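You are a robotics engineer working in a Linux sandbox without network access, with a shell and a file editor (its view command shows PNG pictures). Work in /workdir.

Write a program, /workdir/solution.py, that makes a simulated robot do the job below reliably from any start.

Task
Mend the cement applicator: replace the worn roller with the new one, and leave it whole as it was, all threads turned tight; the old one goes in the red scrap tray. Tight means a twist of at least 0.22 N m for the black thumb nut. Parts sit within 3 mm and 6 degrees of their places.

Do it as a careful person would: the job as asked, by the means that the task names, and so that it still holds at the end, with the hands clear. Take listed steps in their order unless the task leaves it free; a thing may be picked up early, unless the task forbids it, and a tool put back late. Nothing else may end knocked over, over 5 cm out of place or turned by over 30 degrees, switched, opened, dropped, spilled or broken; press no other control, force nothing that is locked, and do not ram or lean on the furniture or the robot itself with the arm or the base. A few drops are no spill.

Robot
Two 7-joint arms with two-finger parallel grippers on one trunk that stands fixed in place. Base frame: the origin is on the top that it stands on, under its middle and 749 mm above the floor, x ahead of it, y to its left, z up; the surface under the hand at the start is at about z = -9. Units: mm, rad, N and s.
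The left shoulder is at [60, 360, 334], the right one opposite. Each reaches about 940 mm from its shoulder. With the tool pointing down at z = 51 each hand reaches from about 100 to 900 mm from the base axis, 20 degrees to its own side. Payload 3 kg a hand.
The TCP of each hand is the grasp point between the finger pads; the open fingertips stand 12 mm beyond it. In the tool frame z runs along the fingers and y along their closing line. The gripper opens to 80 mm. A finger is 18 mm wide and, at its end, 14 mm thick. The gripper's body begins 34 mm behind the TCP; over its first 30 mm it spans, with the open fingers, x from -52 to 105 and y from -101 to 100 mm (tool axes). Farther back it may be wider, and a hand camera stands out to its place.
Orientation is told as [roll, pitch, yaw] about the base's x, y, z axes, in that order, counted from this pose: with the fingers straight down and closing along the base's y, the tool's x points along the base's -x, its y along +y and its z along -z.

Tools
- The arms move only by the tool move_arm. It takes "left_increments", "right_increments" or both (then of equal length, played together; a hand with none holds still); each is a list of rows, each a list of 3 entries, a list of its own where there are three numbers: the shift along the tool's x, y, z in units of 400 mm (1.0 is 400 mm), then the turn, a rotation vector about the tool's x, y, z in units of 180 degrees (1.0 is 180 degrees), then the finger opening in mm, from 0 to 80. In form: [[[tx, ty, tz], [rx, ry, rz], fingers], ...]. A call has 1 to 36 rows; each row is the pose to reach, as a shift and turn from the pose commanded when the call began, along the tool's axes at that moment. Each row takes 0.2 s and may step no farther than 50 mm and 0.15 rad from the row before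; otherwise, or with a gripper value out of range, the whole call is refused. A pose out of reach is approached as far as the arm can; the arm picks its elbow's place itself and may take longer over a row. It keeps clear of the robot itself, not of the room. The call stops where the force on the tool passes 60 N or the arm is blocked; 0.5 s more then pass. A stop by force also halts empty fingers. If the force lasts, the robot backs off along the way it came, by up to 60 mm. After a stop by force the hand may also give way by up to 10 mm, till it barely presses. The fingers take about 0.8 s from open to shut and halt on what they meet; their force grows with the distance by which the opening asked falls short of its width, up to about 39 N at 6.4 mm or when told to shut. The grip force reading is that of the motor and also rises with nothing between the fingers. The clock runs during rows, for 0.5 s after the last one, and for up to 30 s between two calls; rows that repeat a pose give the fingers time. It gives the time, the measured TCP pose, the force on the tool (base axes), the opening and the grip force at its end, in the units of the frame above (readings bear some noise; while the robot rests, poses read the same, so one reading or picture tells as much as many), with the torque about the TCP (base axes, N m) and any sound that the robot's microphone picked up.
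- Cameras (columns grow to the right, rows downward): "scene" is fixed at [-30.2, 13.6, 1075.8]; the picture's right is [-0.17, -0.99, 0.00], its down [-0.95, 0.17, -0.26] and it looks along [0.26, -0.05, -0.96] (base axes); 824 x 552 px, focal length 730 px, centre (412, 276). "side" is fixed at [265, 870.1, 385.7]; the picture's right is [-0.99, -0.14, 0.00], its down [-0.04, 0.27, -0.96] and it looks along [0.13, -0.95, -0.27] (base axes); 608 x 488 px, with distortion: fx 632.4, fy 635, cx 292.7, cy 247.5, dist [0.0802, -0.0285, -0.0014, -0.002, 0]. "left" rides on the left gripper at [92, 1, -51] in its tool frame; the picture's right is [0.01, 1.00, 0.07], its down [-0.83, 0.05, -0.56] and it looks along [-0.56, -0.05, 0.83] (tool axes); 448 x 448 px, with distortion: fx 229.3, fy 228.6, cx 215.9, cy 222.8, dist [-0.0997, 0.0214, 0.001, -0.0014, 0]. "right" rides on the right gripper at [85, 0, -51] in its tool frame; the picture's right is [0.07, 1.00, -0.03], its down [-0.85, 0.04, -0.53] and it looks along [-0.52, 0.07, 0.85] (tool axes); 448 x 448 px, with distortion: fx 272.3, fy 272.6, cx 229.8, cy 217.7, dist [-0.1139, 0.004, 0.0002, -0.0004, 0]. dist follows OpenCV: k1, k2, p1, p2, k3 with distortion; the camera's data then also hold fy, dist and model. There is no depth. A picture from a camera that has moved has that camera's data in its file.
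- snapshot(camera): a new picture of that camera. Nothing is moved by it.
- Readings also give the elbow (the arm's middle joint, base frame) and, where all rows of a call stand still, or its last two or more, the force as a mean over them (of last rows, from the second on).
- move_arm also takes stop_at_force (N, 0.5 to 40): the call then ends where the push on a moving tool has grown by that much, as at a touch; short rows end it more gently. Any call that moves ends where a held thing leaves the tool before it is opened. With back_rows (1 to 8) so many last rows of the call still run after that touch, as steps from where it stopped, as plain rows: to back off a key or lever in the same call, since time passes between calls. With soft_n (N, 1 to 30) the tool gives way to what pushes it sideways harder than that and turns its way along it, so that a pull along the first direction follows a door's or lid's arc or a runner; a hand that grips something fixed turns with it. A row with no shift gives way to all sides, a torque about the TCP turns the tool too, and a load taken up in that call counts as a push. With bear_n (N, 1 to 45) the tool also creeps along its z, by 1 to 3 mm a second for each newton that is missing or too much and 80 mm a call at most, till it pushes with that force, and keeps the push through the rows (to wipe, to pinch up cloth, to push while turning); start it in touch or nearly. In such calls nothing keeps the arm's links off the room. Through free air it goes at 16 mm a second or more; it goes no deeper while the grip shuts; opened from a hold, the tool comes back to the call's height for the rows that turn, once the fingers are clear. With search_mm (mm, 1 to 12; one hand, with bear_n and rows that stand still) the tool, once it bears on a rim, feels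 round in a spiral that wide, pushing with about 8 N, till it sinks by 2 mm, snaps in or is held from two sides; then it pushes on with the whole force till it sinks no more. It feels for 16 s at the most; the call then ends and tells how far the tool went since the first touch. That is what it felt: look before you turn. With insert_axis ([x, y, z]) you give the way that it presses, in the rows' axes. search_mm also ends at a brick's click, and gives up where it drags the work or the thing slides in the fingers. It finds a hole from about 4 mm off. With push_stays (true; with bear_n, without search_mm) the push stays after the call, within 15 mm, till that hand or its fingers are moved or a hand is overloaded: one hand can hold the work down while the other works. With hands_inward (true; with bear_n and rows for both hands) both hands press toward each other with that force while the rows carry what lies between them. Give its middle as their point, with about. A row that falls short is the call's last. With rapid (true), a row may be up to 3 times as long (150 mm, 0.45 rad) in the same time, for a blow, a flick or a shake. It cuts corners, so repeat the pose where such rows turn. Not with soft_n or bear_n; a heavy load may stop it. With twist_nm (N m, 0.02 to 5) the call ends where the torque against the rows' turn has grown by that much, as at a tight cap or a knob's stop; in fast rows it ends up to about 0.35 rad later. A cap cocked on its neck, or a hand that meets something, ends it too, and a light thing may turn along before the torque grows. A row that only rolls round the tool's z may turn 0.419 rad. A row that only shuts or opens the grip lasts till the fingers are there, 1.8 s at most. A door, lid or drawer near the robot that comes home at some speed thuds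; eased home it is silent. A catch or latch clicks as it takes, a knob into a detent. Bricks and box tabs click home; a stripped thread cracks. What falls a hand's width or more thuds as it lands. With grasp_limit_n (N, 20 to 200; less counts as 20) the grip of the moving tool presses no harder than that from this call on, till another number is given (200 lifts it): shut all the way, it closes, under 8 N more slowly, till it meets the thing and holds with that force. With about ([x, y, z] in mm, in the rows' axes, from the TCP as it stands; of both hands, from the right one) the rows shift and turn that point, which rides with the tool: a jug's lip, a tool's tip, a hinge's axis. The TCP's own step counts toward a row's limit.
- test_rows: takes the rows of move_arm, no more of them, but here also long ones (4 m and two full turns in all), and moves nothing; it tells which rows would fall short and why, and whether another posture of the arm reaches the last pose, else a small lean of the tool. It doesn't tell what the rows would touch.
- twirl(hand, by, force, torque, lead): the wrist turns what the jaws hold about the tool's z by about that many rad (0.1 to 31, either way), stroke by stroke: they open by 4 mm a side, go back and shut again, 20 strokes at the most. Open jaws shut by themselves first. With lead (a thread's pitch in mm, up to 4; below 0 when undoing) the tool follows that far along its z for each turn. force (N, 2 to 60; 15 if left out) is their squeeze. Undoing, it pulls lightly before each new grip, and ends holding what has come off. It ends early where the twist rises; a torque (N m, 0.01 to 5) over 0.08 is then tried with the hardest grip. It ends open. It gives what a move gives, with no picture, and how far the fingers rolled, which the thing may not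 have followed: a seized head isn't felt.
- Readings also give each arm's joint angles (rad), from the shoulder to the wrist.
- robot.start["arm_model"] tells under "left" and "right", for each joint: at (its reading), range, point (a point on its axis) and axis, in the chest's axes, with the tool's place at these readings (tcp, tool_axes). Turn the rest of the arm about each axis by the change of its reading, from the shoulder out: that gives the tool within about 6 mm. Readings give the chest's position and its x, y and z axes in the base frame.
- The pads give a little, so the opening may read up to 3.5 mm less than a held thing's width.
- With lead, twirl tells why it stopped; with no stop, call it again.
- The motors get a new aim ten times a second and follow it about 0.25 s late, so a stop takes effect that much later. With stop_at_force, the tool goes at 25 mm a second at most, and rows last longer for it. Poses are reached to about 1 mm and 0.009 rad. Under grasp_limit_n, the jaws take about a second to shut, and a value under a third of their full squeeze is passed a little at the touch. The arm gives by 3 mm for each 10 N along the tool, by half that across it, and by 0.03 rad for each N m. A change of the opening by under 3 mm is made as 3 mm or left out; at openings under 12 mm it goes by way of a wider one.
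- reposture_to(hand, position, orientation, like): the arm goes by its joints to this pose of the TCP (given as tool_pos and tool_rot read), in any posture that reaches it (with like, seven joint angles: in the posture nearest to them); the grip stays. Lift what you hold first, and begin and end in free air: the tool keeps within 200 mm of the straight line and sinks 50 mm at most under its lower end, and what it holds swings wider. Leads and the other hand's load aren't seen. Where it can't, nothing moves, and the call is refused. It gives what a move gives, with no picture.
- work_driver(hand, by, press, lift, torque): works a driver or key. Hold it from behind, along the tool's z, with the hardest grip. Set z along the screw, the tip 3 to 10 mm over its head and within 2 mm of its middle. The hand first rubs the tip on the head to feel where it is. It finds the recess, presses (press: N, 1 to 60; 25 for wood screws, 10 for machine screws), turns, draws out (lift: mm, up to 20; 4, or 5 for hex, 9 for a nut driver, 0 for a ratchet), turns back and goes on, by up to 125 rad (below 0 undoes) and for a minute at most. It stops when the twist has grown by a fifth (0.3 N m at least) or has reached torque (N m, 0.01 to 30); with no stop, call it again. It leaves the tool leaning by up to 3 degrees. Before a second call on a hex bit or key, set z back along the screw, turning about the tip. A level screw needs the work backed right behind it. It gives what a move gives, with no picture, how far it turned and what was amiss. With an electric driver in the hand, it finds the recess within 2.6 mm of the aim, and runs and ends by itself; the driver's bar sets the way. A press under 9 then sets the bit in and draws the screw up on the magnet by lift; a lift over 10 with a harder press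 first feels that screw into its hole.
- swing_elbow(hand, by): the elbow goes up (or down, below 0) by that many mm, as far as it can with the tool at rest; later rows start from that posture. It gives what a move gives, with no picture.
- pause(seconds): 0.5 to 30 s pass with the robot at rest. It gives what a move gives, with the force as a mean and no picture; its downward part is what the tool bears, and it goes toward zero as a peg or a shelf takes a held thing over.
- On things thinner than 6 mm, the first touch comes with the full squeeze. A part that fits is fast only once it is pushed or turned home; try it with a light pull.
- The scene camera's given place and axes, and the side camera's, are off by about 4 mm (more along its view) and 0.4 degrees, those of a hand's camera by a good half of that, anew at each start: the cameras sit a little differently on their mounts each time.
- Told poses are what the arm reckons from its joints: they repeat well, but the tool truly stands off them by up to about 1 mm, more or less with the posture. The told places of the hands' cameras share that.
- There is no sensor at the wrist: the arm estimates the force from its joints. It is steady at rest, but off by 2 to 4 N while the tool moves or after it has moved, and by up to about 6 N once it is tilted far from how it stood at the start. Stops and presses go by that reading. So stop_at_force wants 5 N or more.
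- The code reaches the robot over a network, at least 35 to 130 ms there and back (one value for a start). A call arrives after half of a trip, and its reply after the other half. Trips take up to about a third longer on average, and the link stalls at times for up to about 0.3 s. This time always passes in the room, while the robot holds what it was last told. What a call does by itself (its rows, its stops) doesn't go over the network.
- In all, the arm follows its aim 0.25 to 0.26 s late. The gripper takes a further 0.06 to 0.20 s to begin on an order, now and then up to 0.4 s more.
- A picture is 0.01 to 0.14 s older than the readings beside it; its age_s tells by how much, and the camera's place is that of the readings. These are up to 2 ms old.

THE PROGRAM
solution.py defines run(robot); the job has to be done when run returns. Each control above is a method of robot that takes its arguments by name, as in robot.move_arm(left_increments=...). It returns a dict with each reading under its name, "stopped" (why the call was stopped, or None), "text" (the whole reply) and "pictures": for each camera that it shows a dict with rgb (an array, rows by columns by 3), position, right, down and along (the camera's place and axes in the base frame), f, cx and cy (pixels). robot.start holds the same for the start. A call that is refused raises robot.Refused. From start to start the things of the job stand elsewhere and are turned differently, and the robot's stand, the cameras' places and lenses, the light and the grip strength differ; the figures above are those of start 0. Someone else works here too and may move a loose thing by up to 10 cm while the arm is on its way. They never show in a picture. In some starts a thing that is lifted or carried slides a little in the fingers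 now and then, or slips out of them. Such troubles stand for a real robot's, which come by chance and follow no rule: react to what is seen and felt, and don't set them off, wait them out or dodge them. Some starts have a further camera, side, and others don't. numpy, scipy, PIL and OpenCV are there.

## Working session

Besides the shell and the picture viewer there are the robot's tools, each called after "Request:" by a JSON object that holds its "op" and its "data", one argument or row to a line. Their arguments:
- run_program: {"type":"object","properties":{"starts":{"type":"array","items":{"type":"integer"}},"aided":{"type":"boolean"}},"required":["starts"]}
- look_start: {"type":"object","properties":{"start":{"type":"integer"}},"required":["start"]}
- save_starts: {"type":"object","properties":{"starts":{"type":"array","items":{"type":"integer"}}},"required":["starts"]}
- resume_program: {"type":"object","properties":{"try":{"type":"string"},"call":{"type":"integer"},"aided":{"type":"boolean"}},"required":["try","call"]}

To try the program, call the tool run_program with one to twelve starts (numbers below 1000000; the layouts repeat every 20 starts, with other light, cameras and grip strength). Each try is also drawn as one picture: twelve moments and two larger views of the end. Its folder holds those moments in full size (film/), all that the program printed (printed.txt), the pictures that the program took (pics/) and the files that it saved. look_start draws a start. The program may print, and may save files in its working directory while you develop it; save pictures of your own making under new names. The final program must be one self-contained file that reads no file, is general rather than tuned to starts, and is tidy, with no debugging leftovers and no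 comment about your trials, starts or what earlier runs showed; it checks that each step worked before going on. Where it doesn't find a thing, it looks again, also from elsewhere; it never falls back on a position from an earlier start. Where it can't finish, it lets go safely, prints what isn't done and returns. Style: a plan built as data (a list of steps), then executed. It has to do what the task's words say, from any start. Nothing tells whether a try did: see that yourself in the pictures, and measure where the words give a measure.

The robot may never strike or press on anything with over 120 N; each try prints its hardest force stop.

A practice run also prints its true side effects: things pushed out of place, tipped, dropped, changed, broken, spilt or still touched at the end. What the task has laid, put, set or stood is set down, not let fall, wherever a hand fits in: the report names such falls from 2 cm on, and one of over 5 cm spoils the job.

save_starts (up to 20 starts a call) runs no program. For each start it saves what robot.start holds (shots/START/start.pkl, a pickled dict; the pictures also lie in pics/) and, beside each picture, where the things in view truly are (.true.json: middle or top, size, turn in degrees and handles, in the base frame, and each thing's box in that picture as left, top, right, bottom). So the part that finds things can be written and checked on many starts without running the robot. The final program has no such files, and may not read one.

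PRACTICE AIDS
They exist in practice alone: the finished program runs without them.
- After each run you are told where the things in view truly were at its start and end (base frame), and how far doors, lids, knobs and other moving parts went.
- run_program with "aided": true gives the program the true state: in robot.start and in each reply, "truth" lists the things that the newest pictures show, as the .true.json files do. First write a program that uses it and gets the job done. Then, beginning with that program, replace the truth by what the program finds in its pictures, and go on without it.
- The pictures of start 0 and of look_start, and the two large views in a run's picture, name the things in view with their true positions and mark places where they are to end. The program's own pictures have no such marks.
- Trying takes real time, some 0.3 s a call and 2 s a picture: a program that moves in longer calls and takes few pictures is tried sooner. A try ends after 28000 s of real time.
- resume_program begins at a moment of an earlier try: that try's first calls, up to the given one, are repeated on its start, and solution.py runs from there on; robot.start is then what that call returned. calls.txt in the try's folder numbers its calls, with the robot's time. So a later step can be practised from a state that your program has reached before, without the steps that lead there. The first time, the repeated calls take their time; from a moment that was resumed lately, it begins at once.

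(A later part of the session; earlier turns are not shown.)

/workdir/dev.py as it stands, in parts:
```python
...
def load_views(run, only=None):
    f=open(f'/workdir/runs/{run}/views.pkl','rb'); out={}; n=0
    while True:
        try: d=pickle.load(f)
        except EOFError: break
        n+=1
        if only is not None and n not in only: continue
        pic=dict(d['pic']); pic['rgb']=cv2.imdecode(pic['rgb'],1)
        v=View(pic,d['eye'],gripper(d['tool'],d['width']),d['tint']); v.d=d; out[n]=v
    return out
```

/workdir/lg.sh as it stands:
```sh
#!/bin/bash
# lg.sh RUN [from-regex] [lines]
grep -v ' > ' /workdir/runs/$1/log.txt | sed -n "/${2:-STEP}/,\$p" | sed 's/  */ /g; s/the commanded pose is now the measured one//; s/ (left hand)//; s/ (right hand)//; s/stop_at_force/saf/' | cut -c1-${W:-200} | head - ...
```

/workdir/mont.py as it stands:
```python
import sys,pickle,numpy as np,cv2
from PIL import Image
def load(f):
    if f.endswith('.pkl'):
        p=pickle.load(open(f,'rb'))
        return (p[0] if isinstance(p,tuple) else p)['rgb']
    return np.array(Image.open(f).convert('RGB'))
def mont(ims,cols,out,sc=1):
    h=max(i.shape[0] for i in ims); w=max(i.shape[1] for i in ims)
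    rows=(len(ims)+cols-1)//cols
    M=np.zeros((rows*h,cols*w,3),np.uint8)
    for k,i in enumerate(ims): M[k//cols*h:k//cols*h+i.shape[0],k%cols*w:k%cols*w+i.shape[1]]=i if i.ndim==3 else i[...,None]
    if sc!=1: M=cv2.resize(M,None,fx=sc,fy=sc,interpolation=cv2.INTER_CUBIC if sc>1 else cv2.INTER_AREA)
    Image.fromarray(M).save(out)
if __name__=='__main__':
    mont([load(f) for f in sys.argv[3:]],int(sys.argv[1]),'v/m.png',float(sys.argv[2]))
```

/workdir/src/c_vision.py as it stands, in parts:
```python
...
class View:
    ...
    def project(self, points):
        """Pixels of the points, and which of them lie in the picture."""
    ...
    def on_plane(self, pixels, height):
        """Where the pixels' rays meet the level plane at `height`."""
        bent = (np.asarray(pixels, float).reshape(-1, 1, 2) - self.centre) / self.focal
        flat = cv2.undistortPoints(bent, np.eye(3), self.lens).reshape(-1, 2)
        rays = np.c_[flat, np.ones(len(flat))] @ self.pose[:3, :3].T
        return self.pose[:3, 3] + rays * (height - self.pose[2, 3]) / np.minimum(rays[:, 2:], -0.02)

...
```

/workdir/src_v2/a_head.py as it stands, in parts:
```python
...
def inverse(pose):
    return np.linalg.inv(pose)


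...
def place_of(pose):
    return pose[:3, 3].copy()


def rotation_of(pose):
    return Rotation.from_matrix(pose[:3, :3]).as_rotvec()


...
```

Request:
{"op": "run_program", "data": {
  "starts": [1,13,9,11,18,2,8,17],
  "aided": true
}}

```text
start 1: the program ran to its end; ended at 1221 s after 621 calls; force stops 1, the hardest at 65 N; side effects: none; picture: runs/016_start1/film.png
truly, at the start (base frame, mm): new roller middle [220.0, 269.0, 14.0], turned -116.0 degrees; bearing cap middle [295.0, 127.0, 65.0], turned -88.0 degrees; bearing cap middle [301.0, -26.0, 65.0], turned -88.0 degrees; black thumb nut middle [320.0, 128.0, 84.0], turned 143.0 degrees; black thumb nut middle [325.0, -25.0, 82.0], turned -88.0 degrees; worn roller middle [298.0, 50.0, 50.0], turned -88.0 degrees; applicator scrap top [305.0, -232.0, -5.0], turned -84.0 degrees; applicator leaflet middle [615.0, 121.0, 119.0], turned -73.0 degrees; roller rest middle [386.0, 342.0, 9.0], turned -94.0 degrees; red scrap tray middle [305.0, -232.0, 12.0], turned -84.0 degrees
truly, at the end (base frame, mm): new roller middle [298.0, 51.0, 50.0], turned -88.0 degrees; bearing cap middle [296.0, 127.0, 65.0], turned -88.0 degrees; bearing cap middle [301.0, -26.0, 65.0], turned -88.0 degrees; black thumb nut middle [481.0, 225.0, 8.0], turned 125.0 degrees; black thumb nut middle [325.0, -25.0, 82.0], turned 99.0 degrees; worn roller middle [302.0, -233.0, 17.0], turned -84.0 degrees; applicator scrap top [305.0, -233.0, -5.0], turned -84.0 degrees; roller rest middle [387.0, 372.0, 9.0], turned -99.0 degrees
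take off left nut: the left nut is not on its stud
screw on left nut: no pose of the hand for the left nut is clear and in reach
screw on left nut: no pose of the hand for the left nut is clear and in reach
screw on left nut: no pose of the hand for the left nut is clear and in reach
screw on left nut: no pose of the hand for the left nut is clear and in reach
screw on left nut: no pose of the hand for the left nut is clear and in reach
screw on left nut: no pose of the hand for the left nut is clear and in reach
screw on left nut: no pose of the hand for the left nut is clear and in reach
screw on left nut: no pose of the hand for the left nut is clear and in reach
Not done: screw on left nut; inspect; clear away

start 13: the program ran to its end; ended at 11734 s after 4475 calls; force stops 0; side effects: none; picture: runs/016_start13/film.png
truly, at the start (base frame, mm): new roller middle [278.0, 323.0, 14.0], turned -25.0 degrees; bearing cap middle [313.0, 79.0, 61.0], turned -87.0 degrees; bearing cap middle [321.0, -60.0, 61.0], turned -87.0 degrees; black thumb nut middle [335.0, 80.0, 76.0], turned -87.0 degrees; black thumb nut middle [343.0, -59.0, 77.0], turned 25.0 degrees; worn roller middle [317.0, 9.0, 48.0], turned -87.0 degrees; applicator scrap top [342.0, -246.0, -2.0], turned -94.0 degrees; applicator leaflet middle [690.0, -86.0, 134.0], turned -85.0 degrees; roller rest middle [377.0, 277.0, 10.0], turned -108.0 degrees; red scrap tray middle [342.0, -246.0, 13.0], turned -94.0 degrees
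truly, at the end (base frame, mm): new roller middle [317.0, 9.0, 48.0], turned 93.0 degrees; bearing cap middle [422.0, 168.0, 29.0], turned -138.0 degrees; bearing cap middle [493.0, -150.0, 0.0], turned 30.0 degrees; black thumb nut middle [168.0, 57.0, 3.0], turned 128.0 degrees; black thumb nut middle [201.0, -50.0, 3.0], turned 134.0 degrees; worn roller middle [338.0, -246.0, 18.0], turned -95.0 degrees; applicator scrap top [343.0, -246.0, -2.0], turned -94.0 degrees
take off right nut: the right nut slipped out of the fingers
take off left cap: the left cap slipped out of the fingers
take off left cap: the left cap is nowhere to be seen
take off left cap: the left cap is nowhere to be seen
take off left cap: row 1 steps farther than a row can; nothing moved
take off left cap: row 1 steps farther than a row can; nothing moved
take off left cap: the left cap is nowhere to be seen
seat left cap: the left cap is nowhere to be seen
seat left cap: the left cap is nowhere to be seen
seat left cap: no pose of the hand for the left cap is clear and in reach
seat left cap: the left cap is nowhere to be seen
seat left cap: the left cap is nowhere to be seen
seat left cap: the left cap is nowhere to be seen
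seat left cap: row 1 steps farther than a row can; nothing moved
seat left cap: the left cap is nowhere to be seen
Not done: seat left cap; seat right cap; screw on right nut; screw on left nut; inspect; clear away

start 9: the program ran to its end; ended at 1411 s after 652 calls; force stops 0; side effects: none; picture: runs/016_start9/film.png
truly, at the start (base frame, mm): new roller middle [408.0, 263.0, 26.0], turned -69.0 degrees; bearing cap middle [268.0, 115.0, 70.0], turned -96.0 degrees; bearing cap middle [252.0, -32.0, 70.0], turned -96.0 degrees; black thumb nut middle [291.0, 112.0, 88.0], turned -67.0 degrees; black thumb nut middle [276.0, -35.0, 86.0], turned -96.0 degrees; worn roller middle [260.0, 41.0, 56.0], turned -96.0 degrees; applicator scrap top [254.0, -244.0, 3.0], turned -100.0 degrees; applicator leaflet middle [613.0, 109.0, 139.0], turned -95.0 degrees; sealed thinner tin middle [543.0, -525.0, 67.0], turned -48.0 degrees; roller rest middle [408.0, 306.0, 15.0], turned -116.0 degrees
truly, at the end (base frame, mm): new roller middle [408.0, 263.0, 26.0], turned -69.0 degrees; bearing cap middle [370.0, 442.0, 5.0], turned -120.0 degrees; bearing cap middle [412.0, -360.0, 5.0], turned -60.0 degrees; black thumb nut middle [334.0, 195.0, 8.0], turned -96.0 degrees; black thumb nut middle [432.0, -240.0, 8.0], turned 69.0 degrees; worn roller middle [260.0, 41.0, 56.0], turned -96.0 degrees; applicator scrap top [254.0, -244.0, 3.0], turned -100.0 degrees; sealed thinner tin middle [543.0, -525.0, 67.0], turned -48.0 degrees
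take off left cap: no pose of the hand for the left cap is clear and in reach
scrap worn roller: the worn roller slipped out of the fingers
scrap worn roller: the worn roller is not where it was
scrap worn roller: the worn roller is not where it was
scrap worn roller: the worn roller is not where it was
scrap worn roller: the worn roller is not where it was
scrap worn roller: the worn roller is not where it was
scrap worn roller: the worn roller is not where it was
scrap worn roller: no pose of the hand for the worn roller is clear and in reach
Not done: scrap worn roller; seat new roller; seat left cap; seat right cap; screw on right nut; screw on left nut; inspect; clear away

start 11: the program ran to its end; ended at 1452 s after 691 calls; force stops 0; side effects: none; picture: runs/016_start11/film.png
truly, at the start (base frame, mm): new roller middle [339.0, 329.0, 25.0], turned -130.0 degrees; bearing cap middle [305.0, 134.0, 68.0], turned -95.0 degrees; bearing cap middle [291.0, -12.0, 68.0], turned -95.0 degrees; black thumb nut middle [328.0, 131.0, 84.0], turned -95.0 degrees; black thumb nut middle [315.0, -14.0, 86.0], turned 37.0 degrees; worn roller middle [298.0, 61.0, 55.0], turned -95.0 degrees; applicator scrap top [309.0, -214.0, 3.0], turned -100.0 degrees; applicator leaflet middle [629.0, -28.0, 138.0], turned -88.0 degrees; roller rest middle [327.0, 319.0, 15.0], turned -59.0 degrees; sealed thinner tin middle [660.0, -462.0, 60.0], turned 35.0 degrees; red scrap tray middle [309.0, -214.0, 20.0], turned -100.0 degrees
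truly, at the end (base frame, mm): new roller middle [298.0, 61.0, 55.0], turned 85.0 degrees; bearing cap middle [305.0, 134.0, 68.0], turned -96.0 degrees; bearing cap middle [291.0, -11.0, 68.0], turned -95.0 degrees; black thumb nut middle [328.0, 131.0, 84.0], turned -103.0 degrees; black thumb nut middle [315.0, -14.0, 84.0], turned 2.0 degrees; worn roller middle [312.0, -215.0, 24.0], turned -100.0 degrees; applicator scrap top [310.0, -214.0, 3.0], turned -100.0 degrees; roller rest middle [327.0, 319.0, 15.0], turned -59.0 degrees
seat left cap: the left cap does not sit in its place
The applicator is mended, and the worn roller is in the scrap tray.

start 18: the program ran to its end; ended at 1302 s after 632 calls; force stops 0; side effects: none; picture: runs/016_start18/film.png
truly, at the start (base frame, mm): new roller middle [273.0, 258.0, 25.0], turned -142.0 degrees; bearing cap middle [330.0, 92.0, 69.0], turned -90.0 degrees; bearing cap middle [331.0, -56.0, 69.0], turned -90.0 degrees; black thumb nut middle [354.0, 92.0, 86.0], turned -72.0 degrees; black thumb nut middle [354.0, -56.0, 86.0], turned -83.0 degrees; worn roller middle [331.0, 18.0, 55.0], turned -90.0 degrees; applicator scrap top [340.0, -243.0, 2.0], turned -75.0 degrees; applicator leaflet middle [593.0, 138.0, 132.0], turned -73.0 degrees; sealed thinner tin middle [702.0, -428.0, 65.0], turned -12.0 degrees; roller rest middle [283.0, 251.0, 14.0], turned -27.0 degrees; red scrap tray middle [340.0, -243.0, 19.0], turned -75.0 degrees
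truly, at the end (base frame, mm): new roller middle [331.0, 19.0, 55.0], turned 90.0 degrees; bearing cap middle [331.0, 91.0, 69.0], turned -90.0 degrees; bearing cap middle [331.0, -56.0, 69.0], turned -90.0 degrees; black thumb nut middle [354.0, 92.0, 85.0], turned 139.0 degrees; black thumb nut middle [354.0, -56.0, 85.0], turned 143.0 degrees; worn roller middle [337.0, -244.0, 23.0], turned -74.0 degrees; applicator scrap top [340.0, -243.0, 2.0], turned -75.0 degrees
The applicator is mended, and the worn roller is in the scrap tray.

start 2: the program ran to its end; ended at 1274 s after 623 calls; force stops 0; side effects: none; picture: runs/016_start2/film.png
truly, at the start (base frame, mm): new roller middle [379.0, 190.0, 16.0], turned -151.0 degrees; bearing cap middle [278.0, 79.0, 64.0], turned -88.0 degrees; bearing cap middle [283.0, -67.0, 64.0], turned -88.0 degrees; black thumb nut middle [302.0, 79.0, 80.0], turned -88.0 degrees; black thumb nut middle [306.0, -66.0, 80.0], turned -88.0 degrees; worn roller middle [281.0, 6.0, 50.0], turned -88.0 degrees; applicator scrap top [308.0, -281.0, -2.0], turned -87.0 degrees; applicator leaflet middle [644.0, -113.0, 125.0], turned -83.0 degrees; sealed thinner tin middle [643.0, -523.0, 55.0], turned -22.0 degrees; roller rest middle [322.0, 277.0, 11.0], turned -88.0 degrees; red scrap tray middle [308.0, -281.0, 14.0], turned -87.0 degrees
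truly, at the end (base frame, mm): new roller middle [281.0, 5.0, 50.0], turned 92.0 degrees; bearing cap middle [279.0, 79.0, 64.0], turned -89.0 degrees; bearing cap middle [283.0, -66.0, 64.0], turned 92.0 degrees; black thumb nut middle [302.0, 79.0, 80.0], turned 78.0 degrees; black thumb nut middle [306.0, -66.0, 80.0], turned 104.0 degrees; worn roller middle [305.0, -282.0, 19.0], turned -88.0 degrees; applicator scrap top [308.0, -281.0, -2.0], turned -87.0 degrees; sealed thinner tin middle [643.0, -523.0, 55.0], turned -22.0 degrees
The applicator is mended, and the worn roller is in the scrap tray.

start 8: the program ran to its end; ended at 1392 s after 682 calls; force stops 0; side effects: none; picture: runs/016_start8/film.png
truly, at the start (base frame, mm): new roller middle [381.0, 295.0, 21.0], turned -16.0 degrees; bearing cap middle [312.0, 32.0, 67.0], turned -93.0 degrees; bearing cap middle [305.0, -114.0, 67.0], turned -93.0 degrees; black thumb nut middle [335.0, 31.0, 86.0], turned -12.0 degrees; black thumb nut middle [329.0, -115.0, 84.0], turned -10.0 degrees; worn roller middle [309.0, -41.0, 53.0], turned -93.0 degrees; applicator scrap top [320.0, -330.0, 0.0], turned -105.0 degrees; sealed thinner tin middle [607.0, -583.0, 59.0], turned 44.0 degrees; applicator leaflet middle [577.0, -126.0, 129.0], turned -103.0 degrees; red scrap tray middle [320.0, -330.0, 16.0], turned -105.0 degrees
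truly, at the end (base frame, mm): new roller middle [309.0, -40.0, 53.0], turned -93.0 degrees; bearing cap middle [312.0, 33.0, 67.0], turned -93.0 degrees; bearing cap middle [306.0, -114.0, 67.0], turned -92.0 degrees; black thumb nut middle [335.0, 31.0, 83.0], turned -88.0 degrees; black thumb nut middle [329.0, -115.0, 83.0], turned -5.0 degrees; worn roller middle [316.0, -329.0, 21.0], turned -105.0 degrees; applicator scrap top [320.0, -330.0, 0.0], turned -105.0 degrees; sealed thinner tin middle [607.0, -583.0, 59.0], turned 44.0 degrees; red scrap tray middle [320.0, -330.0, 16.0], turned -105.0 degrees; roller rest middle [310.0, 318.0, 13.0], turned -98.0 degrees
seat left cap: the left cap is not where it was
The applicator is mended, and the worn roller is in the scrap tray.

start 17: the program ran to its end; ended at 1310 s after 640 calls; force stops 0; side effects: none; picture: runs/016_start17/film.png
truly, at the start (base frame, mm): new roller middle [422.0, 210.0, 23.0], turned -21.0 degrees; bearing cap middle [304.0, 77.0, 71.0], turned -97.0 degrees; bearing cap middle [285.0, -75.0, 71.0], turned -97.0 degrees; black thumb nut middle [328.0, 74.0, 90.0], turned 64.0 degrees; black thumb nut middle [309.0, -78.0, 89.0], turned 29.0 degrees; worn roller middle [294.0, 1.0, 57.0], turned -97.0 degrees; applicator scrap top [273.0, -251.0, 1.0], turned -101.0 degrees; applicator leaflet middle [600.0, -97.0, 132.0], turned -97.0 degrees; roller rest middle [354.0, 207.0, 15.0], turned -68.0 degrees; sealed thinner tin middle [587.0, -471.0, 61.0], turned 53.0 degrees
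truly, at the end (base frame, mm): new roller middle [294.0, 1.0, 57.0], turned -97.0 degrees; bearing cap middle [304.0, 77.0, 71.0], turned -97.0 degrees; bearing cap middle [286.0, -75.0, 71.0], turned -97.0 degrees; black thumb nut middle [328.0, 74.0, 88.0], turned 106.0 degrees; black thumb nut middle [309.0, -78.0, 88.0], turned 62.0 degrees; worn roller middle [277.0, -250.0, 24.0], turned -101.0 degrees; applicator scrap top [273.0, -251.0, 1.0], turned -101.0 degrees; sealed thinner tin middle [587.0, -471.0, 61.0], turned 53.0 degrees
The applicator is mended, and the worn roller is in the scrap tray.
```

```bash
cd /workdir && W=200 ./lg.sh 016_start1 "STEP take off left nut" 28 | sed 's/zx0.0 zy0.0//; s/marks //'; W=200 ./lg.sh 016_start1 "STEP screw on left" 6; grep -n "60 N" runs/016_start1/log.txt | cut -c1-260; tail -2 runs/016_start1/reach.txt | cut -c1-200
```

```text
 130.1 c59 v27 STEP take off left nut cpu 15
 138.2 c63 v29 < choose_spots . [[160.0, 55.0], [495.0, 422.5], [347.5, 215.0], [420.0, 217.5]]
 157.5 c69 v30 < go_to_nut 1.91 [319.78 127.6 82.93] y2.1  n4 max0.96 last0.36 TRUE [320.0, 128.0, 84.0] y143.0 t0 err [-0.22 -0.4 -1.07]
 172.0 c75 v31 < go_to_nut 2.84 [319.78 127.6 83.86] y2.1  n4 max0.95 last0.19 TRUE [320.0, 128.0, 84.0] y23.0 t0 err [-0.22 -0.4 -0.14]
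 187.2 c81 v32 < go_to_nut 4.06 [319.78 127.6 85.08] y2.1  n4 max0.92 last0.18 TRUE [320.0, 128.0, 85.0] y-96.0 t0 err [-0.22 -0.4 0.08]
 203.2 c87 v33 < go_to_nut 4.83 [319.78 127.6 85.86] y2.1  n4 max0.91 last0.17 TRUE [320.0, 128.0, 86.0] y145.0 t0 err [-0.22 -0.4 -0.14]
 218.8 c93 v34 < go_to_nut 5.65 [319.78 127.6 86.67] y2.1  n4 max0.93 last0.18 TRUE [320.0, 128.0, 87.0] y25.0 t0 err [-0.22 -0.4 -0.33]
 226.7 c95 v34 # move_arm {'saf': 8} stopped in row 2: touch [320.4, 128.0, 94.2] [3.7, -0.6, 0.2] 29.3 j [0.43 0.29 1.32]
 234.8 c100 v35 < go_to_nut 6.36 [319.78 127.6 87.38] y2.1  n4 max0.93 last0.2 TRUE [320.0, 128.0, 88.0] y-94.0 t0 err [-0.22 -0.4 -0.62]
 243.3 c102 v35 # move_arm {'saf': 8} stopped in row 6: touch [320.0, 127.9, 97.9] [3.7, -0.8, -1.4] 27.5 j [0.41 0.33 1.28]
 245.0 c103 v35 # move_arm {'saf': 8} stopped in row 5: touch [320.2, 128.3, 98.8] [3.5, 0.3, -2.1] 27.5 j [0.41 0.33 1.28]
 246.1 c104 v35 # move_arm {'saf': 8} stopped in row 2: touch [320.1, 128.2, 98.9] [4.6, 0.0, -2.2] 27.5 j [0.41 0.33 1.29]
 247.4 c105 v35 # move_arm {} stopped in row 1: the force on the tool passed its limit at 65 N (the readings are from after the stop);  [320.5, 128.1, 99.3] [-0.3, -0.3, -0.2] 42.7 j [0.41 0.33 1.29]
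 251.5 c107 v36 ! go_to_nut Trouble('the left nut is not on its stud')
 251.5 c107 v36 ! spin_off Trouble('the left nut is not on its stud')
 287.3 c121 v42 fallen [485.92 227.98 2.29] y-88.6 zx-22.6 zy26.7 -> [481.38 224.97 8.34] y-150.8 zx-52.6 zy-3.9 tilt 2.22 mark 0.78 TRUE [481.0, 225.0, 8.0] y125.0 t127 err [ 0.38 -0.03 0.34]
 287.3 c121 v42 < examine . [481.38 224.97 8.34] y-150.8 zx-52.6 zy-3.9 n121 max0.84 last0.54 TRUE [481.0, 225.0, 8.0] y125.0 t127 err [ 0.38 -0.03 0.34]
 287.3 c121 v42 < locate . 
 287.3 c121 v42 STEP take off right nut cpu 20
 303.5 c126 v44 < choose_spots . [[470.0, -157.5], [160.0, -55.0], [160.0, -15.0]]
 315.1 c131 v45 < go_to_nut -0.02 [325.3 -24.88 81.6 ] y2.1  n4 max0.93 last0.33 TRUE [325.0, -25.0, 82.0] y-88.0 t0 err [ 0.3 0.12 -0.4 ]
 330.5 c137 v46 < go_to_nut 0.62 [325.3 -24.88 82.24] y2.1  n4 max0.84 last0.1 TRUE [325.0, -25.0, 82.0] y152.0 t0 err [0.3 0.12 0.24]
 345.9 c143 v47 < go_to_nut 1.53 [325.3 -24.88 83.14] y2.1  n4 max0.85 last0.11 TRUE [325.0, -25.0, 83.0] y33.0 t0 err [0.3 0.12 0.14]
 361.0 c149 v48 < go_to_nut 2.43 [325.3 -24.88 84.05] y2.1  n4 max0.83 last0.11 TRUE [325.0, -25.0, 84.0] y-86.0 t0 err [0.3 0.12 0.05]
 376.8 c155 v49 < go_to_nut 3.36 [325.3 -24.88 84.97] y2.1  n4 max0.82 last0.15 TRUE [325.0, -25.0, 85.0] y153.0 t0 err [ 0.3 0.12 -0.03]
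 391.4 c161 v50 < go_to_nut 4.12 [325.3 -24.88 85.73] y2.1  n4 max0.86 last0.18 TRUE [325.0, -25.0, 86.0] y33.0 t0 err [ 0.3 0.12 -0.27]
 406.1 c167 v51 < go_to_nut 4.92 [325.3 -24.88 86.54] y2.1  n4 max0.84 last0.16 TRUE [325.0, -25.0, 87.0] y-86.0 t0 err [ 0.3 0.12 -0.46]
 421.1 c173 v52 < go_to_nut 5.82 [325.3 -24.88 87.44] y2.1  n4 max0.82 last0.15 TRUE [325.0, -25.0, 88.0] y153.0 t0 err [ 0.3 0.12 -0.56]
 1078.1 c538 v139 STEP screw on left nut cpu 45
 1095.8 c544 v141 < choose_spots . [[160.0, 55.0], [160.0, -12.5], [352.5, 230.0], [500.0, 422.5]]
 1103.9 c550 v144 < examine . [481.49 225.84 8.34] y-150.3 zx-52.6 zy-3.9 marks n1 max0.82 last0.82 TRUE [481.0, 225.0, 8.0] y125.0 t127 err [0.49 0.84 0.34]
 1103.9 c550 v144 < locate . 
 1103.9 c550 v144 ! best_pose Trouble('no pose of the hand for the left nut is clear and in reach')
 1103.9 c550 v144 ! pick Trouble('no pose of the hand for the left nut is clear and in reach')
344 right hand would fall short: row 19, 20, 21 (row 19: the arm would meet the robot's body; short by 8.0 mm and 0.0 rad; no clear posture reaches the last pose from here; it does with the tool turne
345 right hand would fall short: row 20 (row 20: the arm would meet the robot's body; short by 7.0 mm and 0.0 rad; no clear posture reaches the last pose from here; it does with the tool turned by [-0
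```

```bash
cd /workdir && cat > t_tmp.py <<'E'
import glob,re
for f in sorted(glob.glob('runs/01[3-6]*/log.txt')):
    out=[];z0=None
    for l in open(f):
        m=re.search(r'< go_to_nut (\S+) \[(.*?)\].*err \[(.*?)\]',l)
        if m: h=float(m[1])-float(m[3].split()[2])+0.83; z0=float(m[2].split()[2])+7.33; new=True
        m=re.search(r"force': 8\} stopped in row (\d+).*?\[(.*?)\] \[(.*?)\]",l)
        if m: out.append((f'h{h:.1f}:' if new else '')+f"r{m[1]}{float(m[2].split(',')[2])-z0:+.1f}"); new=False
        if '> measure_in_hand' in l and z0 and 'off' in step and 'nut' in step: out.append(f'OFF{h:.1f} |'); z0=None
        if 'STEP' in l: step=l
    print(f[5:16],*out)
E
python3 t_tmp.py; sed -n 100,106p runs/016_start1/calls.txt; ls runs/016_start1/pics | grep -E "^10[0-9]" | tr '\n' ' '
```

```text
013_start0/ OFF7.1 | OFF7.1 |
013_start10 OFF7.9 | OFF7.9 |
013_start15 OFF10.4 | OFF8.4 |
013_start3/
013_start4/
013_start5/
100 234.8 s move_arm
101 241.5 s move_arm
102 243.3 s move_arm
103 245.0 s move_arm
104 246.1 s move_arm
105 247.4 s move_arm
106 251.5 s move_arm
102_left.json 102_left.png 109_left.json 109_left.png Traceback (most recent call last):
  File "/workdir/t_tmp.py", line 8, in <module>
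    if m: out.append((f'h{h:.1f}:' if new else '')+f"r{m[1]}{float(m[2].split(',')[2])-z0:+.1f}"); new=False
                                                             ~~~~~~~~~~~~~~~~~~~~~~~~~^~~
TypeError: unsupported operand type(s) for -: 'float' and 'NoneType'
```

```bash
cd /workdir && sed -i 's/        if m: out.append/        if m and z0: out.append/; s/01\[3-6\]/01[5-6]/' t_tmp.py && python3 t_tmp.py; python3 mont.py 2 1.3 runs/016_start1/pics/102_left.png runs/016_start1/pics/109_left.png
```

```text
015_start0/ h5.0:r4-0.5 h6.1:r5+0.1 h7.1:r4+0.2 h8.0:r4-0.3 OFF9.1 | h6.7:r5+0.2 h7.7:r5-0.1 h8.7:r3+0.2 OFF9.7 |
015_start1/ h6.9:r4+0.5 OFF7.9 | h6.3:r3-0.5 h7.3:r2-0.4 h7.3:r4+2.4 r3+2.9 h7.3:r3+1.0 h7.3:r4+0.4 OFF7.3 |
015_start10 h6.6:r4-0.0 h7.6:r3-0.0 OFF7.6 | h5.8:r3-0.8 h6.8:r4-0.1 h7.8:r4-0.6 OFF8.8 |
015_start3/ h5.6:r5+0.8 h6.6:r4+0.3 h7.6:r4+0.0 OFF8.6 | h6.3:r3-0.4 h6.3:r4-0.4 h7.3:r3-1.5 OFF8.3 |
015_start4/ h6.2:r4-0.0 h7.2:r4+0.3 h8.2:r4+0.3 OFF9.2 | h6.2:r3-0.1 h7.2:r3+0.2 h8.2:r3+0.6 OFF9.2 |
015_start5/ h6.9:r4-1.0 OFF6.9 | h6.9:r4-1.1 OFF7.9 |
016_start1/ h6.8:r2+0.2 h7.8:r6+3.2 r5+4.1 r2+4.2 h7.2:r4+0.8 OFF7.2 |
016_start11 h6.7:r3-0.5 h7.7:r3-0.6 OFF8.7 | h7.2:r3+0.1 h8.2:r3-0.2 OFF9.2 |
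016_start13 h6.2:r4-0.4 OFF7.2 | h6.4:r4-0.7 OFF7.4 |
016_start17 h6.0:r5+0.4 h7.0:r4-0.3 h8.0:r4+0.2 OFF9.0 | h6.9:r4-0.1 h7.9:r4-0.3 h7.9:r4-0.5 OFF8.9 |
016_start18 h6.3:r5+0.0 h7.3:r5+0.5 h8.3:r4-0.3 OFF9.3 | h6.7:r3-0.0 h7.7:r3+0.3 h8.7:r4+0.5 OFF9.7 |
016_start2/ h6.5:r4+0.5 OFF7.5 | h7.0:r2+1.0 h8.0:r5+3.2 OFF8.0 |
016_start8/ h6.8:r4-0.2 h7.8:r3-0.3 h8.8:r5+0.6 OFF8.8 | h5.8:r4+0.6 h6.8:r4-1.0 h7.8:r3+0.2 OFF8.8 |
016_start9/ h7.0:r3-0.2 h8.0:r2-0.5 h8.0:r3+0.7 OFF9.0 | h7.2:r4+0.4 h8.2:r3-0.3 h8.2:r3-0.6 h9.2:r1-0.4 OFF10.2 |
```

```bash
cd /workdir && W=210 ./lg.sh 016_start9 "STEP take off left cap" 60 | sed 's/marks //' | grep -v -E "! (pick|fetch)|< locate|< pick" | head -42
```

```text
 569.1 c259 v68 STEP take off left cap cpu 22
 575.5 c261 v68 # reposture_to {'hand': 'right'} [479.9, -341.9, 420.2] [-0.5, 0.2, -0.2] 35.5 j [0.04 0.01 0. ]
 586.3 c266 v70 < choose_spots . [[160.0, 55.0], [370.0, 442.5], [435.0, 45.0], [432.5, 2.5]]
 586.3 c267 v70 < best_pose (left,[296.44 112.31 77.81] y174.2 zx-0.0 zy0.0) tests 5
 591.2 c269 v71 < confirm . [267.39 115.28 69.63] y-5.8 zx0.0 zy-0.0 n1 max0.88 last0.88 TRUE [268.0, 115.0, 70.0] y-96.0 t0 err [-0.61 0.28 -0.37]
 601.3 c277 v72 < confirm . [267.42 115.13 69.64] y-5.7 zx0.0 zy-0.0 n1 max0.9 last0.9 TRUE [268.0, 115.0, 70.0] y-96.0 t0 err [-0.58 0.13 -0.36]
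 605.9 c280 v73 < measure_in_hand . [-29.54 -0.16 -8.19] y0.4 zx0.1 zy-0.0 w23.6 n1 max0.95 last0.95 TRUE [268.0, 115.0, 104.0] y-95.0 t0 err [-0.72 0.15 0.01]
 605.9 c280 v73 ! best_pose Trouble('no pose of the hand for the left cap is clear and in reach')
 605.9 c280 v73 ! bring_over Trouble('no pose of the hand for the left cap is clear and in reach')
 605.9 c280 v73 ! set_down Trouble('no pose of the hand for the left cap is clear and in reach')
 609.2 c282 v73 < best_pose (left,[395.66 427.86 13.41] y150.0 zx-0.0 zy0.0) tests 6
 614.4 c284 v74 < measure_in_hand . [-29.76 -0.32 -8.26] y0.5 zx0.1 zy-0.0 w23.6 n1 max0.98 last0.98 TRUE [370.0, 442.0, 40.0] y-119.0 t0 err [-0.41 0.41 0.13]
 617.6 c288 v75 < measure_in_hand . [-29.63 -0.04 -8.28] y0.4 zx0.2 zy-0.0 w23.6 n1 max0.99 last0.99 TRUE [371.0, 442.0, 26.0] y-120.0 t0 err [-0.98 0.73 -0.09]
 617.6 c288 v75 < bring_over [370. 442.5 5.22] y-29.6 zx0.1 zy-0.0 
 621.6 c289 v75 # move_arm {'saf': 6.0} stopped in row 16: touch [395.3, 427.6, 13.6] [-1.0, 1.1, -1.6] 23.6 j [-0.15 0. -0.87]
 621.6 c289 v75 < lower 0.15 F[-1.0, 1.1, -1.6] [395.3 427.6 13.6] y149.9 zx0.2 zy0.0
 625.3 c292 v76 < confirm . [370.13 441.94 5.14] y-29.6 zx-0.0 zy0.0 n1 max0.87 last0.87 TRUE [370.0, 442.0, 5.0] y-120.0 t0 err [ 0.13 -0.06 0.14]
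 634.0 c298 v79 < examine . [369.42 442.11 5.13] y-29.7 zx-0.0 zy-0.0 n1 max0.94 last0.94 TRUE [370.0, 442.0, 5.0] y-120.0 t0 err [-0.58 0.11 0.13]
 634.0 c298 v79 STEP scrap worn roller cpu 25
 645.9 c303 v81 < find_tray . ([ 255.09 -244.38 38.47] y79.8 zx0.0 zy0.0,[127.03 68.99])
 657.3 c308 v83 < choose_spots . [[160.0, 55.0], [520.0, 490.0], [492.5, 490.0], [422.5, -117.5]]
 657.3 c309 v83 < best_pose (left,[259.68 41.61 59.58] y84.2 zx-0.0 zy0.0) tests 7
 666.0 c311 v84 < confirm . [259.92 43.07 55.6 ] y84.3 zx-0.0 zy0.0 n1 max0.81 last0.81 TRUE [260.0, 41.0, 56.0] y-96.0 t0 err [-0.08 2.07 -0.4 ]
 676.1 c319 v85 < confirm . [260.37 43.82 55.64] y84.3 zx-0.0 zy-0.0 n1 max0.82 last0.82 TRUE [260.0, 41.0, 56.0] y-96.0 t0 err [ 0.37 2.82 -0.36]
 680.9 c322 v86 < measure_in_hand . [ 0.33 -0.03 -4.63] y179.8 zx0.6 zy0.0 w42.8 n75 max0.7 last0.28 TRUE [259.0, 42.0, 91.0] y-96.0 t0 err [ 0.64 0.5 -0.53]
 680.9 c323 v86 < best_pose (left,[ 255.19 -244.01 28.82] y80.0 zx-0.6 zy-0.0) tests 8
 683.4 c324 v86 # move_arm {} stopped in row 5: the held thing left the tool;  [264.9, 16.8, 150.8] [1.6, -2.2, 0.2] 2.9 j [ 0.57 0.47 -0.7 ]
 683.4 c324 v86 ! bring_over Trouble('the worn roller slipped out of the fingers')
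 699.4 c330 v88 < find_tray . ([ 253.96 -243.83 38.47] y79.9 zx0.0 zy0.0,[127.45 69.09])
 716.7 c337 v91 < examine . [264.84 16.49 146.17] y83.8 zx0.8 zy-0.1 n96 max0.55 last0.41 TRUE [260.0, 41.0, 56.0] y-96.0 t34 err [ 4.84 -24.51 90.17]
 733.5 c345 v95 < examine . [264.84 16.49 146.17] y83.8 zx0.8 zy-0.1 n108 max0.71 last0.47 TRUE [260.0, 41.0, 56.0] y-96.0 t34 err [ 4.84 -24.51 90.17]
 744.6 c351 v98 < examine . [264.84 16.49 146.17] y83.8 zx0.8 zy-0.1 n84 max0.61 last0.38 TRUE [260.0, 41.0, 56.0] y-96.0 t34 err [ 4.84 -24.51 90.17]
 762.6 c359 v102 < examine . [432.98 361.73 5.27] y63.4 zx-2.3 zy0.0 n115 max0.89 last0.89 TRUE [260.0, 41.0, 56.0] y-96.0 t34 err [172.98 320.73 -50.73]
 762.6 c359 v102 < is_in_tray False 
 773.4 c363 v104 < choose_spots . [[420.0, -120.0], [520.0, 490.0], [160.0, 55.0], [432.5, -5.0]]
 781.6 c369 v107 < examine . [432.98 361.73 5.27] y63.4 zx-2.3 zy0.0 n23 max0.54 last0.54 TRUE [260.0, 41.0, 56.0] y-96.0 t34 err [172.98 320.73 -50.73]
 797.1 c377 v111 < examine . [432.52 360.85 1.69] y63.4 zx-6.0 zy-0.0 n116 max0.95 last0.94 TRUE [260.0, 41.0, 56.0] y-96.0 t34 err [172.52 319.85 -54.31]
 797.1 c378 v111 < best_pose (left,[425.69 347.24 11.25] y63.4 zx2.6 zy0.0) tests 9
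 809.9 c380 v112 ! confirm Trouble('the worn roller is not where it was')
 826.5 c386 v114 < find_tray . ([ 254.27 -244.14 38.47] y80.0 zx0.0 zy0.0,[127.3 69.22])
 840.2 c393 v117 < examine . [432.52 360.85 1.69] y63.4 zx-6.0 zy-0.0 n23 max0.55 last0.47 TRUE [260.0, 41.0, 56.0] y-96.0 t34 err [172.52 319.85 -54.31]
 855.6 c401 v121 < examine . [432.52 360.85 1.69] y63.4 zx-6.0 zy-0.0 n110 max0.68 last0.36 TRUE [260.0, 41.0, 56.0] y-96.0 t34 err [172.52 319.85 -54.31]
```

```bash
cd /workdir && W=210 ./lg.sh 016_start13 "STEP take off left cap" 70 | sed 's/marks //' | grep -v -E "! (pick|fetch)|< locate|< pick" | head -30; grep -c fallen runs/016_start13/log.txt;  grep fallen runs/016_start13/log.txt | awk -F'mark' '{print $2}' | sort | uniq -c | sort -k2 | tail -5 | cut -c1-120; grep -m2 -B3 "row 1 steps" runs/016_start13/log.txt | cut -c1-300
```

```text
 514.8 c233 v67 STEP take off left cap cpu 27
 527.9 c238 v69 < choose_spots . [[462.5, 195.0], [220.0, 12.5], [312.5, 162.5], [492.5, 80.0]]
 527.9 c239 v69 < best_pose (left,[341.3 80.42 68.1 ] y-176.7 zx-0.0 zy0.0) tests 5
 532.5 c241 v70 < confirm . [313.12 78.61 60.32] y3.2 zx0.0 zy-0.0 n1 max0.86 last0.86 TRUE [313.0, 79.0, 61.0] y-87.0 t0 err [ 0.12 -0.39 -0.68]
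 542.0 c249 v71 < confirm . [313.01 78.71 60.33] y3.3 zx0.0 zy-0.0 n1 max0.9 last0.9 TRUE [313.0, 79.0, 61.0] y-87.0 t0 err [ 0.01 -0.29 -0.67]
 546.3 c252 v72 < measure_in_hand . [-28.27 0.34 -7.9 ] y-0.0 zx0.6 zy-0.0 w21.9 n1 max0.85 last0.85 TRUE [313.0, 78.0, 95.0] y-87.0 t0 err [0.05 0.28 0.06]
 546.3 c253 v72 < best_pose (left,[476.34 170.35 7.88] y120.0 zx-0.0 zy-0.0) tests 6
 549.9 c254 v72 # move_arm {} heard: thud | stopped in row 11: the held thing left the tool;  [459.8, 154.2, 114.6] [-1.1, -0.2, 1.6] 0.0 j [ 0.64 -0.15 -0.49]
 549.9 c254 v72 ! bring_over Trouble('the left cap slipped out of the fingers')
 549.9 c254 v72 ! set_down Trouble('the left cap slipped out of the fingers')
 578.2 c268 v78 fallen [285.87 21.63 20.47] y95.7 zx-6.6 zy83.4 -> [288.14 21.56 19.74] y93.4 zx0.0 zy-0.0 tilt 0.00 mark 0.59 TRUE [422.0, 168.0, 29.0] y-138.0 t90 err [-133.86 -146.44 -9.26]
 597.9 c275 v81 fallen [288.25 -11.98 21.78] y94.2 zx-2.0 zy86.5 -> [290.25 -12.03 19.71] y93.3 zx0.0 zy-0.0 tilt 0.00 mark 0.56 TRUE [422.0, 168.0, 29.0] y-138.0 t90 err [-131.75 -180.03 -9.29]
 618.0 c282 v84 fallen [350.41 29.35 25.11] y94.5 zx-0.8 zy77.7 -> [345.03 33.39 22.47] y93.3 zx-0.2 zy18.7 tilt 0.33 mark 0.49 TRUE [422.0, 168.0, 29.0] y-138.0 t90 err [ -76.97 -134.61 -6.53]
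 618.0 c282 v84 < examine . [442.52 176.57 106.67] y-51.8 zx0.6 zy-0.6 n124 max0.95 last0.3 TRUE [422.0, 168.0, 29.0] y-138.0 t90 err [20.52 8.57 77.67]
 655.6 c297 v91 fallen [342.95 32.9 49.09] y92.6 zx-1.7 zy87.9 -> [345.44 32.91 51.51] y92.8 zx-1.0 zy72.6 tilt 1.27 mark 0.46 TRUE [422.0, 168.0, 29.0] y-138.0 t90 err [ -76.56 -135.09 22.51]
 675.1 c304 v94 fallen [290.37 32.51 42.61] y93.4 zx-0.4 zy8.6 -> [291.25 33.25 43.86] y91.5 zx-0.0 zy90.0 tilt 1.57 mark 0.33 TRUE [422.0, 168.0, 29.0] y-138.0 t90 err [-130.75 -134.75 14.86]
 695.3 c311 v97 fallen [347.48 9.66 28.56] y90.8 zx-4.4 zy78.9 -> [348.02 7.1 19.76] y93.2 zx-0.0 zy0.0 tilt 0.00 mark 0.45 TRUE [422.0, 168.0, 29.0] y-138.0 t90 err [ -73.98 -160.9 -9.24]
 695.3 c311 v97 < examine . [442.52 176.57 106.67] y-51.8 zx0.6 zy-0.6 n155 max0.95 last0.12 TRUE [422.0, 168.0, 29.0] y-138.0 t90 err [20.52 8.57 77.67]
 725.0 c323 v103 fallen [281.72 35.74 14. ] y88.5 zx5.2 zy84.4 -> [287.43 35.95 19.76] y92.7 zx0.0 zy-0.0 tilt 0.00 mark 0.53 TRUE [422.0, 168.0, 29.0] y-138.0 t90 err [-134.57 -132.05 -9.24]
 744.7 c330 v106 fallen [288.48 -12.27 16.55] y93.5 zx0.8 zy15.6 -> [282.54 -13.28 12.68] y93.6 zx-0.0 zy90.0 tilt 1.57 mark 0.62 TRUE [422.0, 168.0, 29.0] y-138.0 t90 err [-139.46 -181.28 -16.32]
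 744.7 c330 v106 < examine . [282.54 -13.28 12.68] y93.6 zx-0.0 zy90.0 n115 max0.88 last0.38 TRUE [422.0, 168.0, 29.0] y-138.0 t90 err [-139.46 -181.28 -16.32]
 758.4 c335 v108 < choose_spots . [[500.0, 257.5], [492.5, 55.0], [312.5, 162.5], [487.5, 140.0]]
 794.4 c348 v114 fallen [329.49 42.02 48.67] y91.6 zx-12.8 zy76.2 -> [325.89 41.46 39.08] y93.8 zx0.0 zy-0.0 tilt 0.00 mark 0.58 TRUE [422.0, 168.0, 29.0] y-138.0 t90 err [ -96.11 -126.54 10.08]
 814.3 c355 v117 fallen [346.02 -11.77 47.65] y93.6 zx0.6 zy85.0 -> [346.91 -11.47 48.32] y93.2 zx-1.0 zy80.0 tilt 1.40 mark 0.52 TRUE [422.0, 168.0, 29.0] y-138.0 t90 err [ -75.09 -179.47 19.32]
 834.2 c362 v120 fallen [345.65 33.01 25. ] y92.5 zx-1.6 zy84.5 -> [344.71 32.63 22.33] y92.9 zx-4.9 zy84.6 tilt 1.53 mark 0.46 TRUE [422.0, 168.0, 29.0] y-138.0 t90 err [ -77.29 -135.37 -6.67]
 834.2 c362 v120 < examine . [282.54 -13.28 12.68] y93.6 zx-0.0 zy90.0 n131 max0.88 last0.35 TRUE [422.0, 168.0, 29.0] y-138.0 t90 err [-139.46 -181.28 -16.32]
 872.2 c377 v127 fallen [329.42 40.28 51.2 ] y92.2 zx-10.5 zy78.2 -> [329.56 41.29 46.49] y93.1 zx-0.4 zy86.1 tilt 1.50 mark 0.44 TRUE [422.0, 168.0, 29.0] y-138.0 t90 err [ -92.44 -126.71 17.49]
 883.7 c379 v127 # reposture_to {'hand': 'right'} [296.4, -12.1, 419.9] [1.6, -1.0, 0.1] 79.9 j [ 0.95 0.02 -0.02]
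 897.8 c385 v130 fallen [345.73 -10.41 57.67] y94.1 zx5.0 zy79.3 -> [345.76 -10.23 55.34] y93.9 zx2.0 zy80.0 tilt 1.40 mark 0.52 TRUE [422.0, 168.0, 29.0] y-138.0 t90 err [ -76.24 -178.23 26.34]
 917.8 c392 v133 fallen [347.51 -8.78 27.02] y94.2 zx2.0 zy84.9 -> [348.33 -9.31 23.22] y93.1 zx-0.3 zy84.1 tilt 1.47 mark 0.38 TRUE [422.0, 168.0, 29.0] y-138.0 t90 err [ -73.67 -177.31 -5.78]
438
      1  0.60 TRUE [422.0, 168.0, 29.0] y-138.0 t90 err [-139.51 -138.75  -32.57]
      1  0.60 TRUE [493.0, -150.0, 0.0] y30.0 t0 err [-167.7   113.66   12.34]
      1  0.61 TRUE [422.0, 168.0, 29.0] y-138.0 t90 err [-137.69 -175.61  -15.03]
      1  0.62 TRUE [422.0, 168.0, 29.0] y-138.0 t90 err [-139.46 -181.28  -16.32]
      1  0.91 TRUE [201.0, -50.0, 3.0] y134.0 t0 err [-0.47  0.54 -0.87]
 3538.4 c1371 v573     # move_arm {} left hand out of reach, approached as far as the arm can: row 17 (row 17: the arm is stretched; short by 10.0 mm and 0.052 rad) [612.0, -222.1, 130.0] [-0.1, 0.0, -0.7] 79.7 j [0.75 0.18 1.1 ]
 3540.2 c1373 v574     # move_arm {} left hand out of reach, approached as far as the arm can: row 6 (row 6: the arm is stretched; short by 4.0 mm and 0.087 rad) [612.2, -221.8, 134.5] [-1.3, 0.2, -1.0] 79.7 j [0.76 0.13 0.93]
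 3542.6 c1375 v575     # move_arm {} left hand out of reach, approached as far as the arm can: row 9 (row 9: the arm is stretched; short by 3.0 mm and 0.052 rad) [611.5, -219.9, 138.6] [-2.2, 0.5, -1.4] 79.7 j [0.78 0.1  0.62]
 3542.6 c1375 v575   ! examine Refused('row 1 steps farther than a row can; nothing moved')
 3542.6 c1375 v575 ! locate Refused('row 1 steps farther than a row can; nothing moved')
```

```bash
cd /workdir && cat > sv.py <<'E'
import sys; from dev import *
ims=[]
for a in sys.argv[2:]:
    run,ns=a.split(':'); ns=list(map(int,ns.split(','))); V=load_views(run,ns)
    for n in ns:
        im=np.clip(V[n].rgb,0,255).astype(np.uint8); cv2.putText(im,str(n),(5,20),0,0.6,(255,0,255),2); ims.append(im)
c=int(sys.argv[1]); ims+=[ims[0]*0]*(-len(ims)%c)
cv2.imwrite('v/m.png',np.vstack([np.hstack(ims[k:k+c]) for k in range(0,len(ims),c)])[...,::-1])
E
sed -i 's/        if only is not None and n not in only: continue/        if only is not None and n > max(only): break\n        if only is not None and n not in only: continue/' dev.py
python3 sv.py 3 016_start13:73,74,75 016_start9:89,90,91 016_start1:40,41,42
```

```text
(no output)
```

View /workdir/v/m.png

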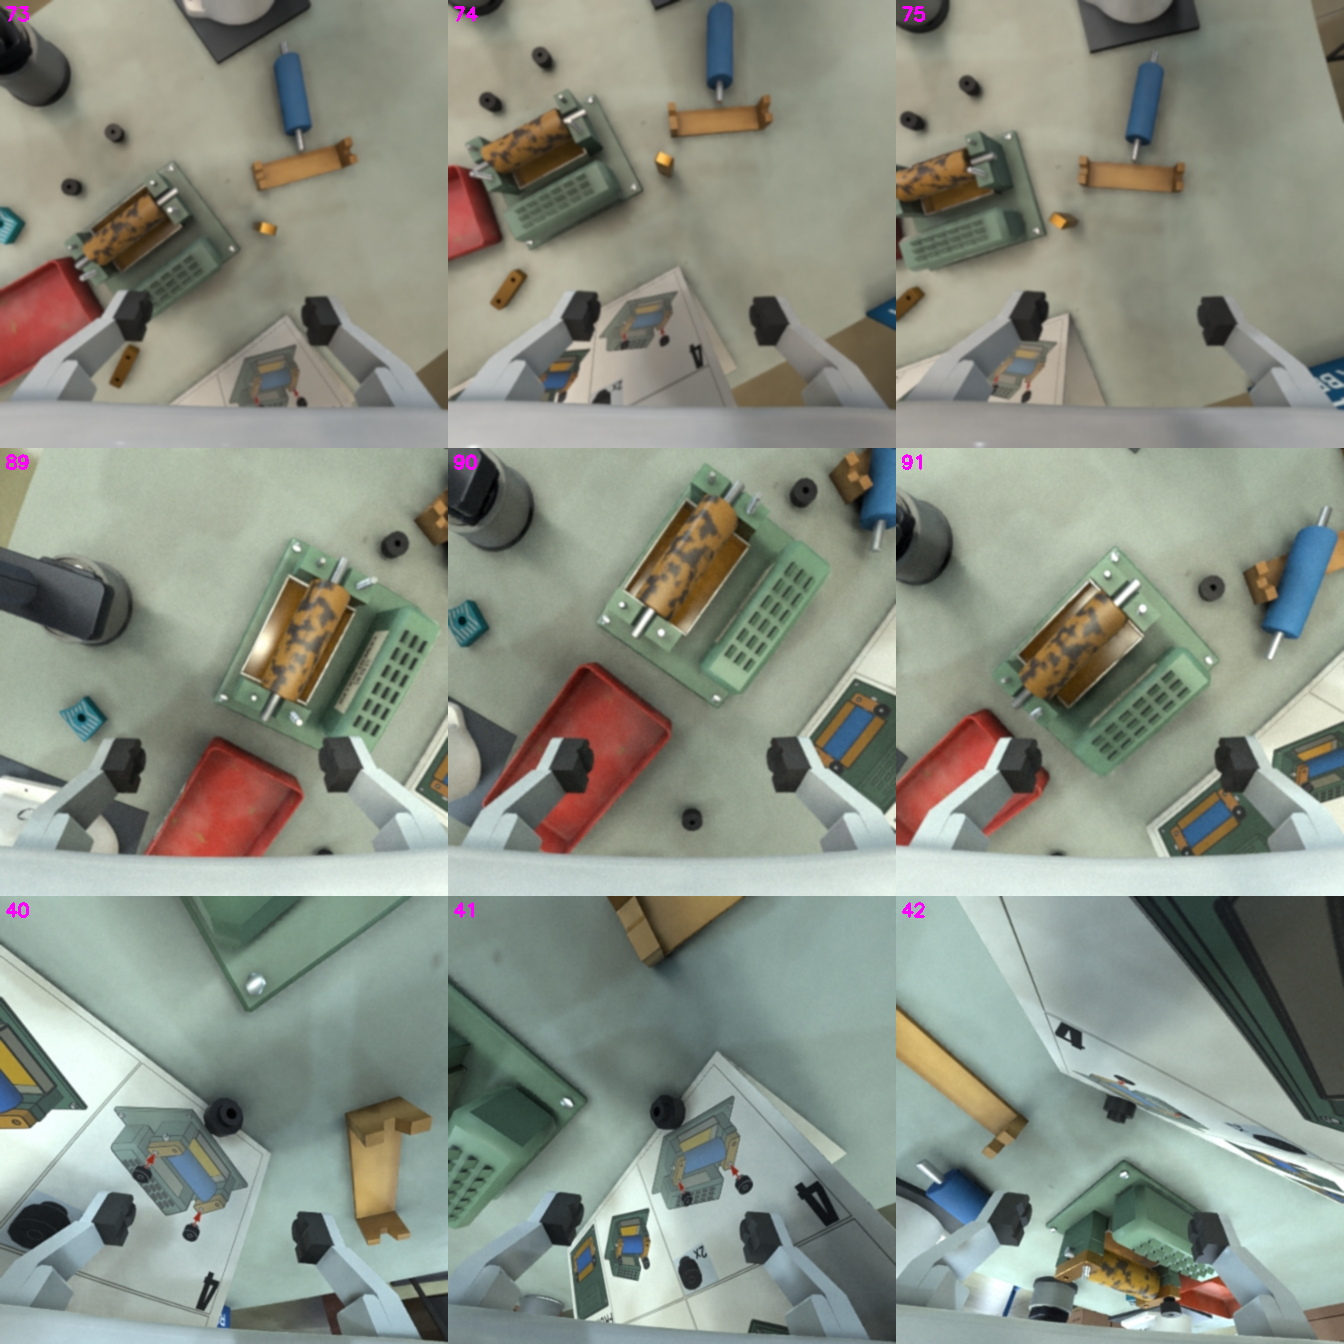

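```bash
cd /workdir && cat > t_diff.py <<'E'
from dev import *
rows=[]
for run,pairs in (('016_start13',[(69,108)]),('016_start1',[(29,141)])):
    V=load_views(run,[n for p in pairs for n in p])
    for a,b in pairs:
        A,B=V[a],V[b]; print(place_of(A.pose-B.pose), rotation_of(inverse(A.pose)@B.pose)*1000)
        px=np.indices((448,448))[::-1].reshape(2,-1).T
        m=A.project(B.on_plane(px,20))[0].reshape(448,448,2).astype(np.float32)
        print(np.abs(m-px.reshape(448,448,2))[[5,224,224,440],[5,224,5,440]])
        old=cv2.remap(A.rgb,m,None,cv2.INTER_LINEAR)
        la,lb=np.log(old+12),np.log(B.rgb+12); lb-=np.median(lb-la,axis=(0,1))
        k=np.ones((3,3)); d=np.maximum(lb-cv2.dilate(la,k),cv2.erode(la,k)-lb).max(axis=2)
        dd=np.repeat(np.clip(d*1000,0,255)[...,None],3,2)
        rows.append(np.hstack([A.rgb,B.rgb,dd]))
cv2.imwrite('v/m.png',np.vstack(rows).astype(np.uint8)[...,::-1])
E
python3 t_diff.py
```

```text
[0.73 0.2  1.2 ] [-6.75 -0.03 -0.31]
[[3.   5.06]
 [0.07 1.01]
 [0.45 1.  ]
 [1.06 0.84]]
[1.4  0.78 1.2 ] [0.24 5.43 0.35]
[[3.29 1.58]
 [0.83 0.7 ]
 [2.42 0.69]
 [1.54 0.22]]
```

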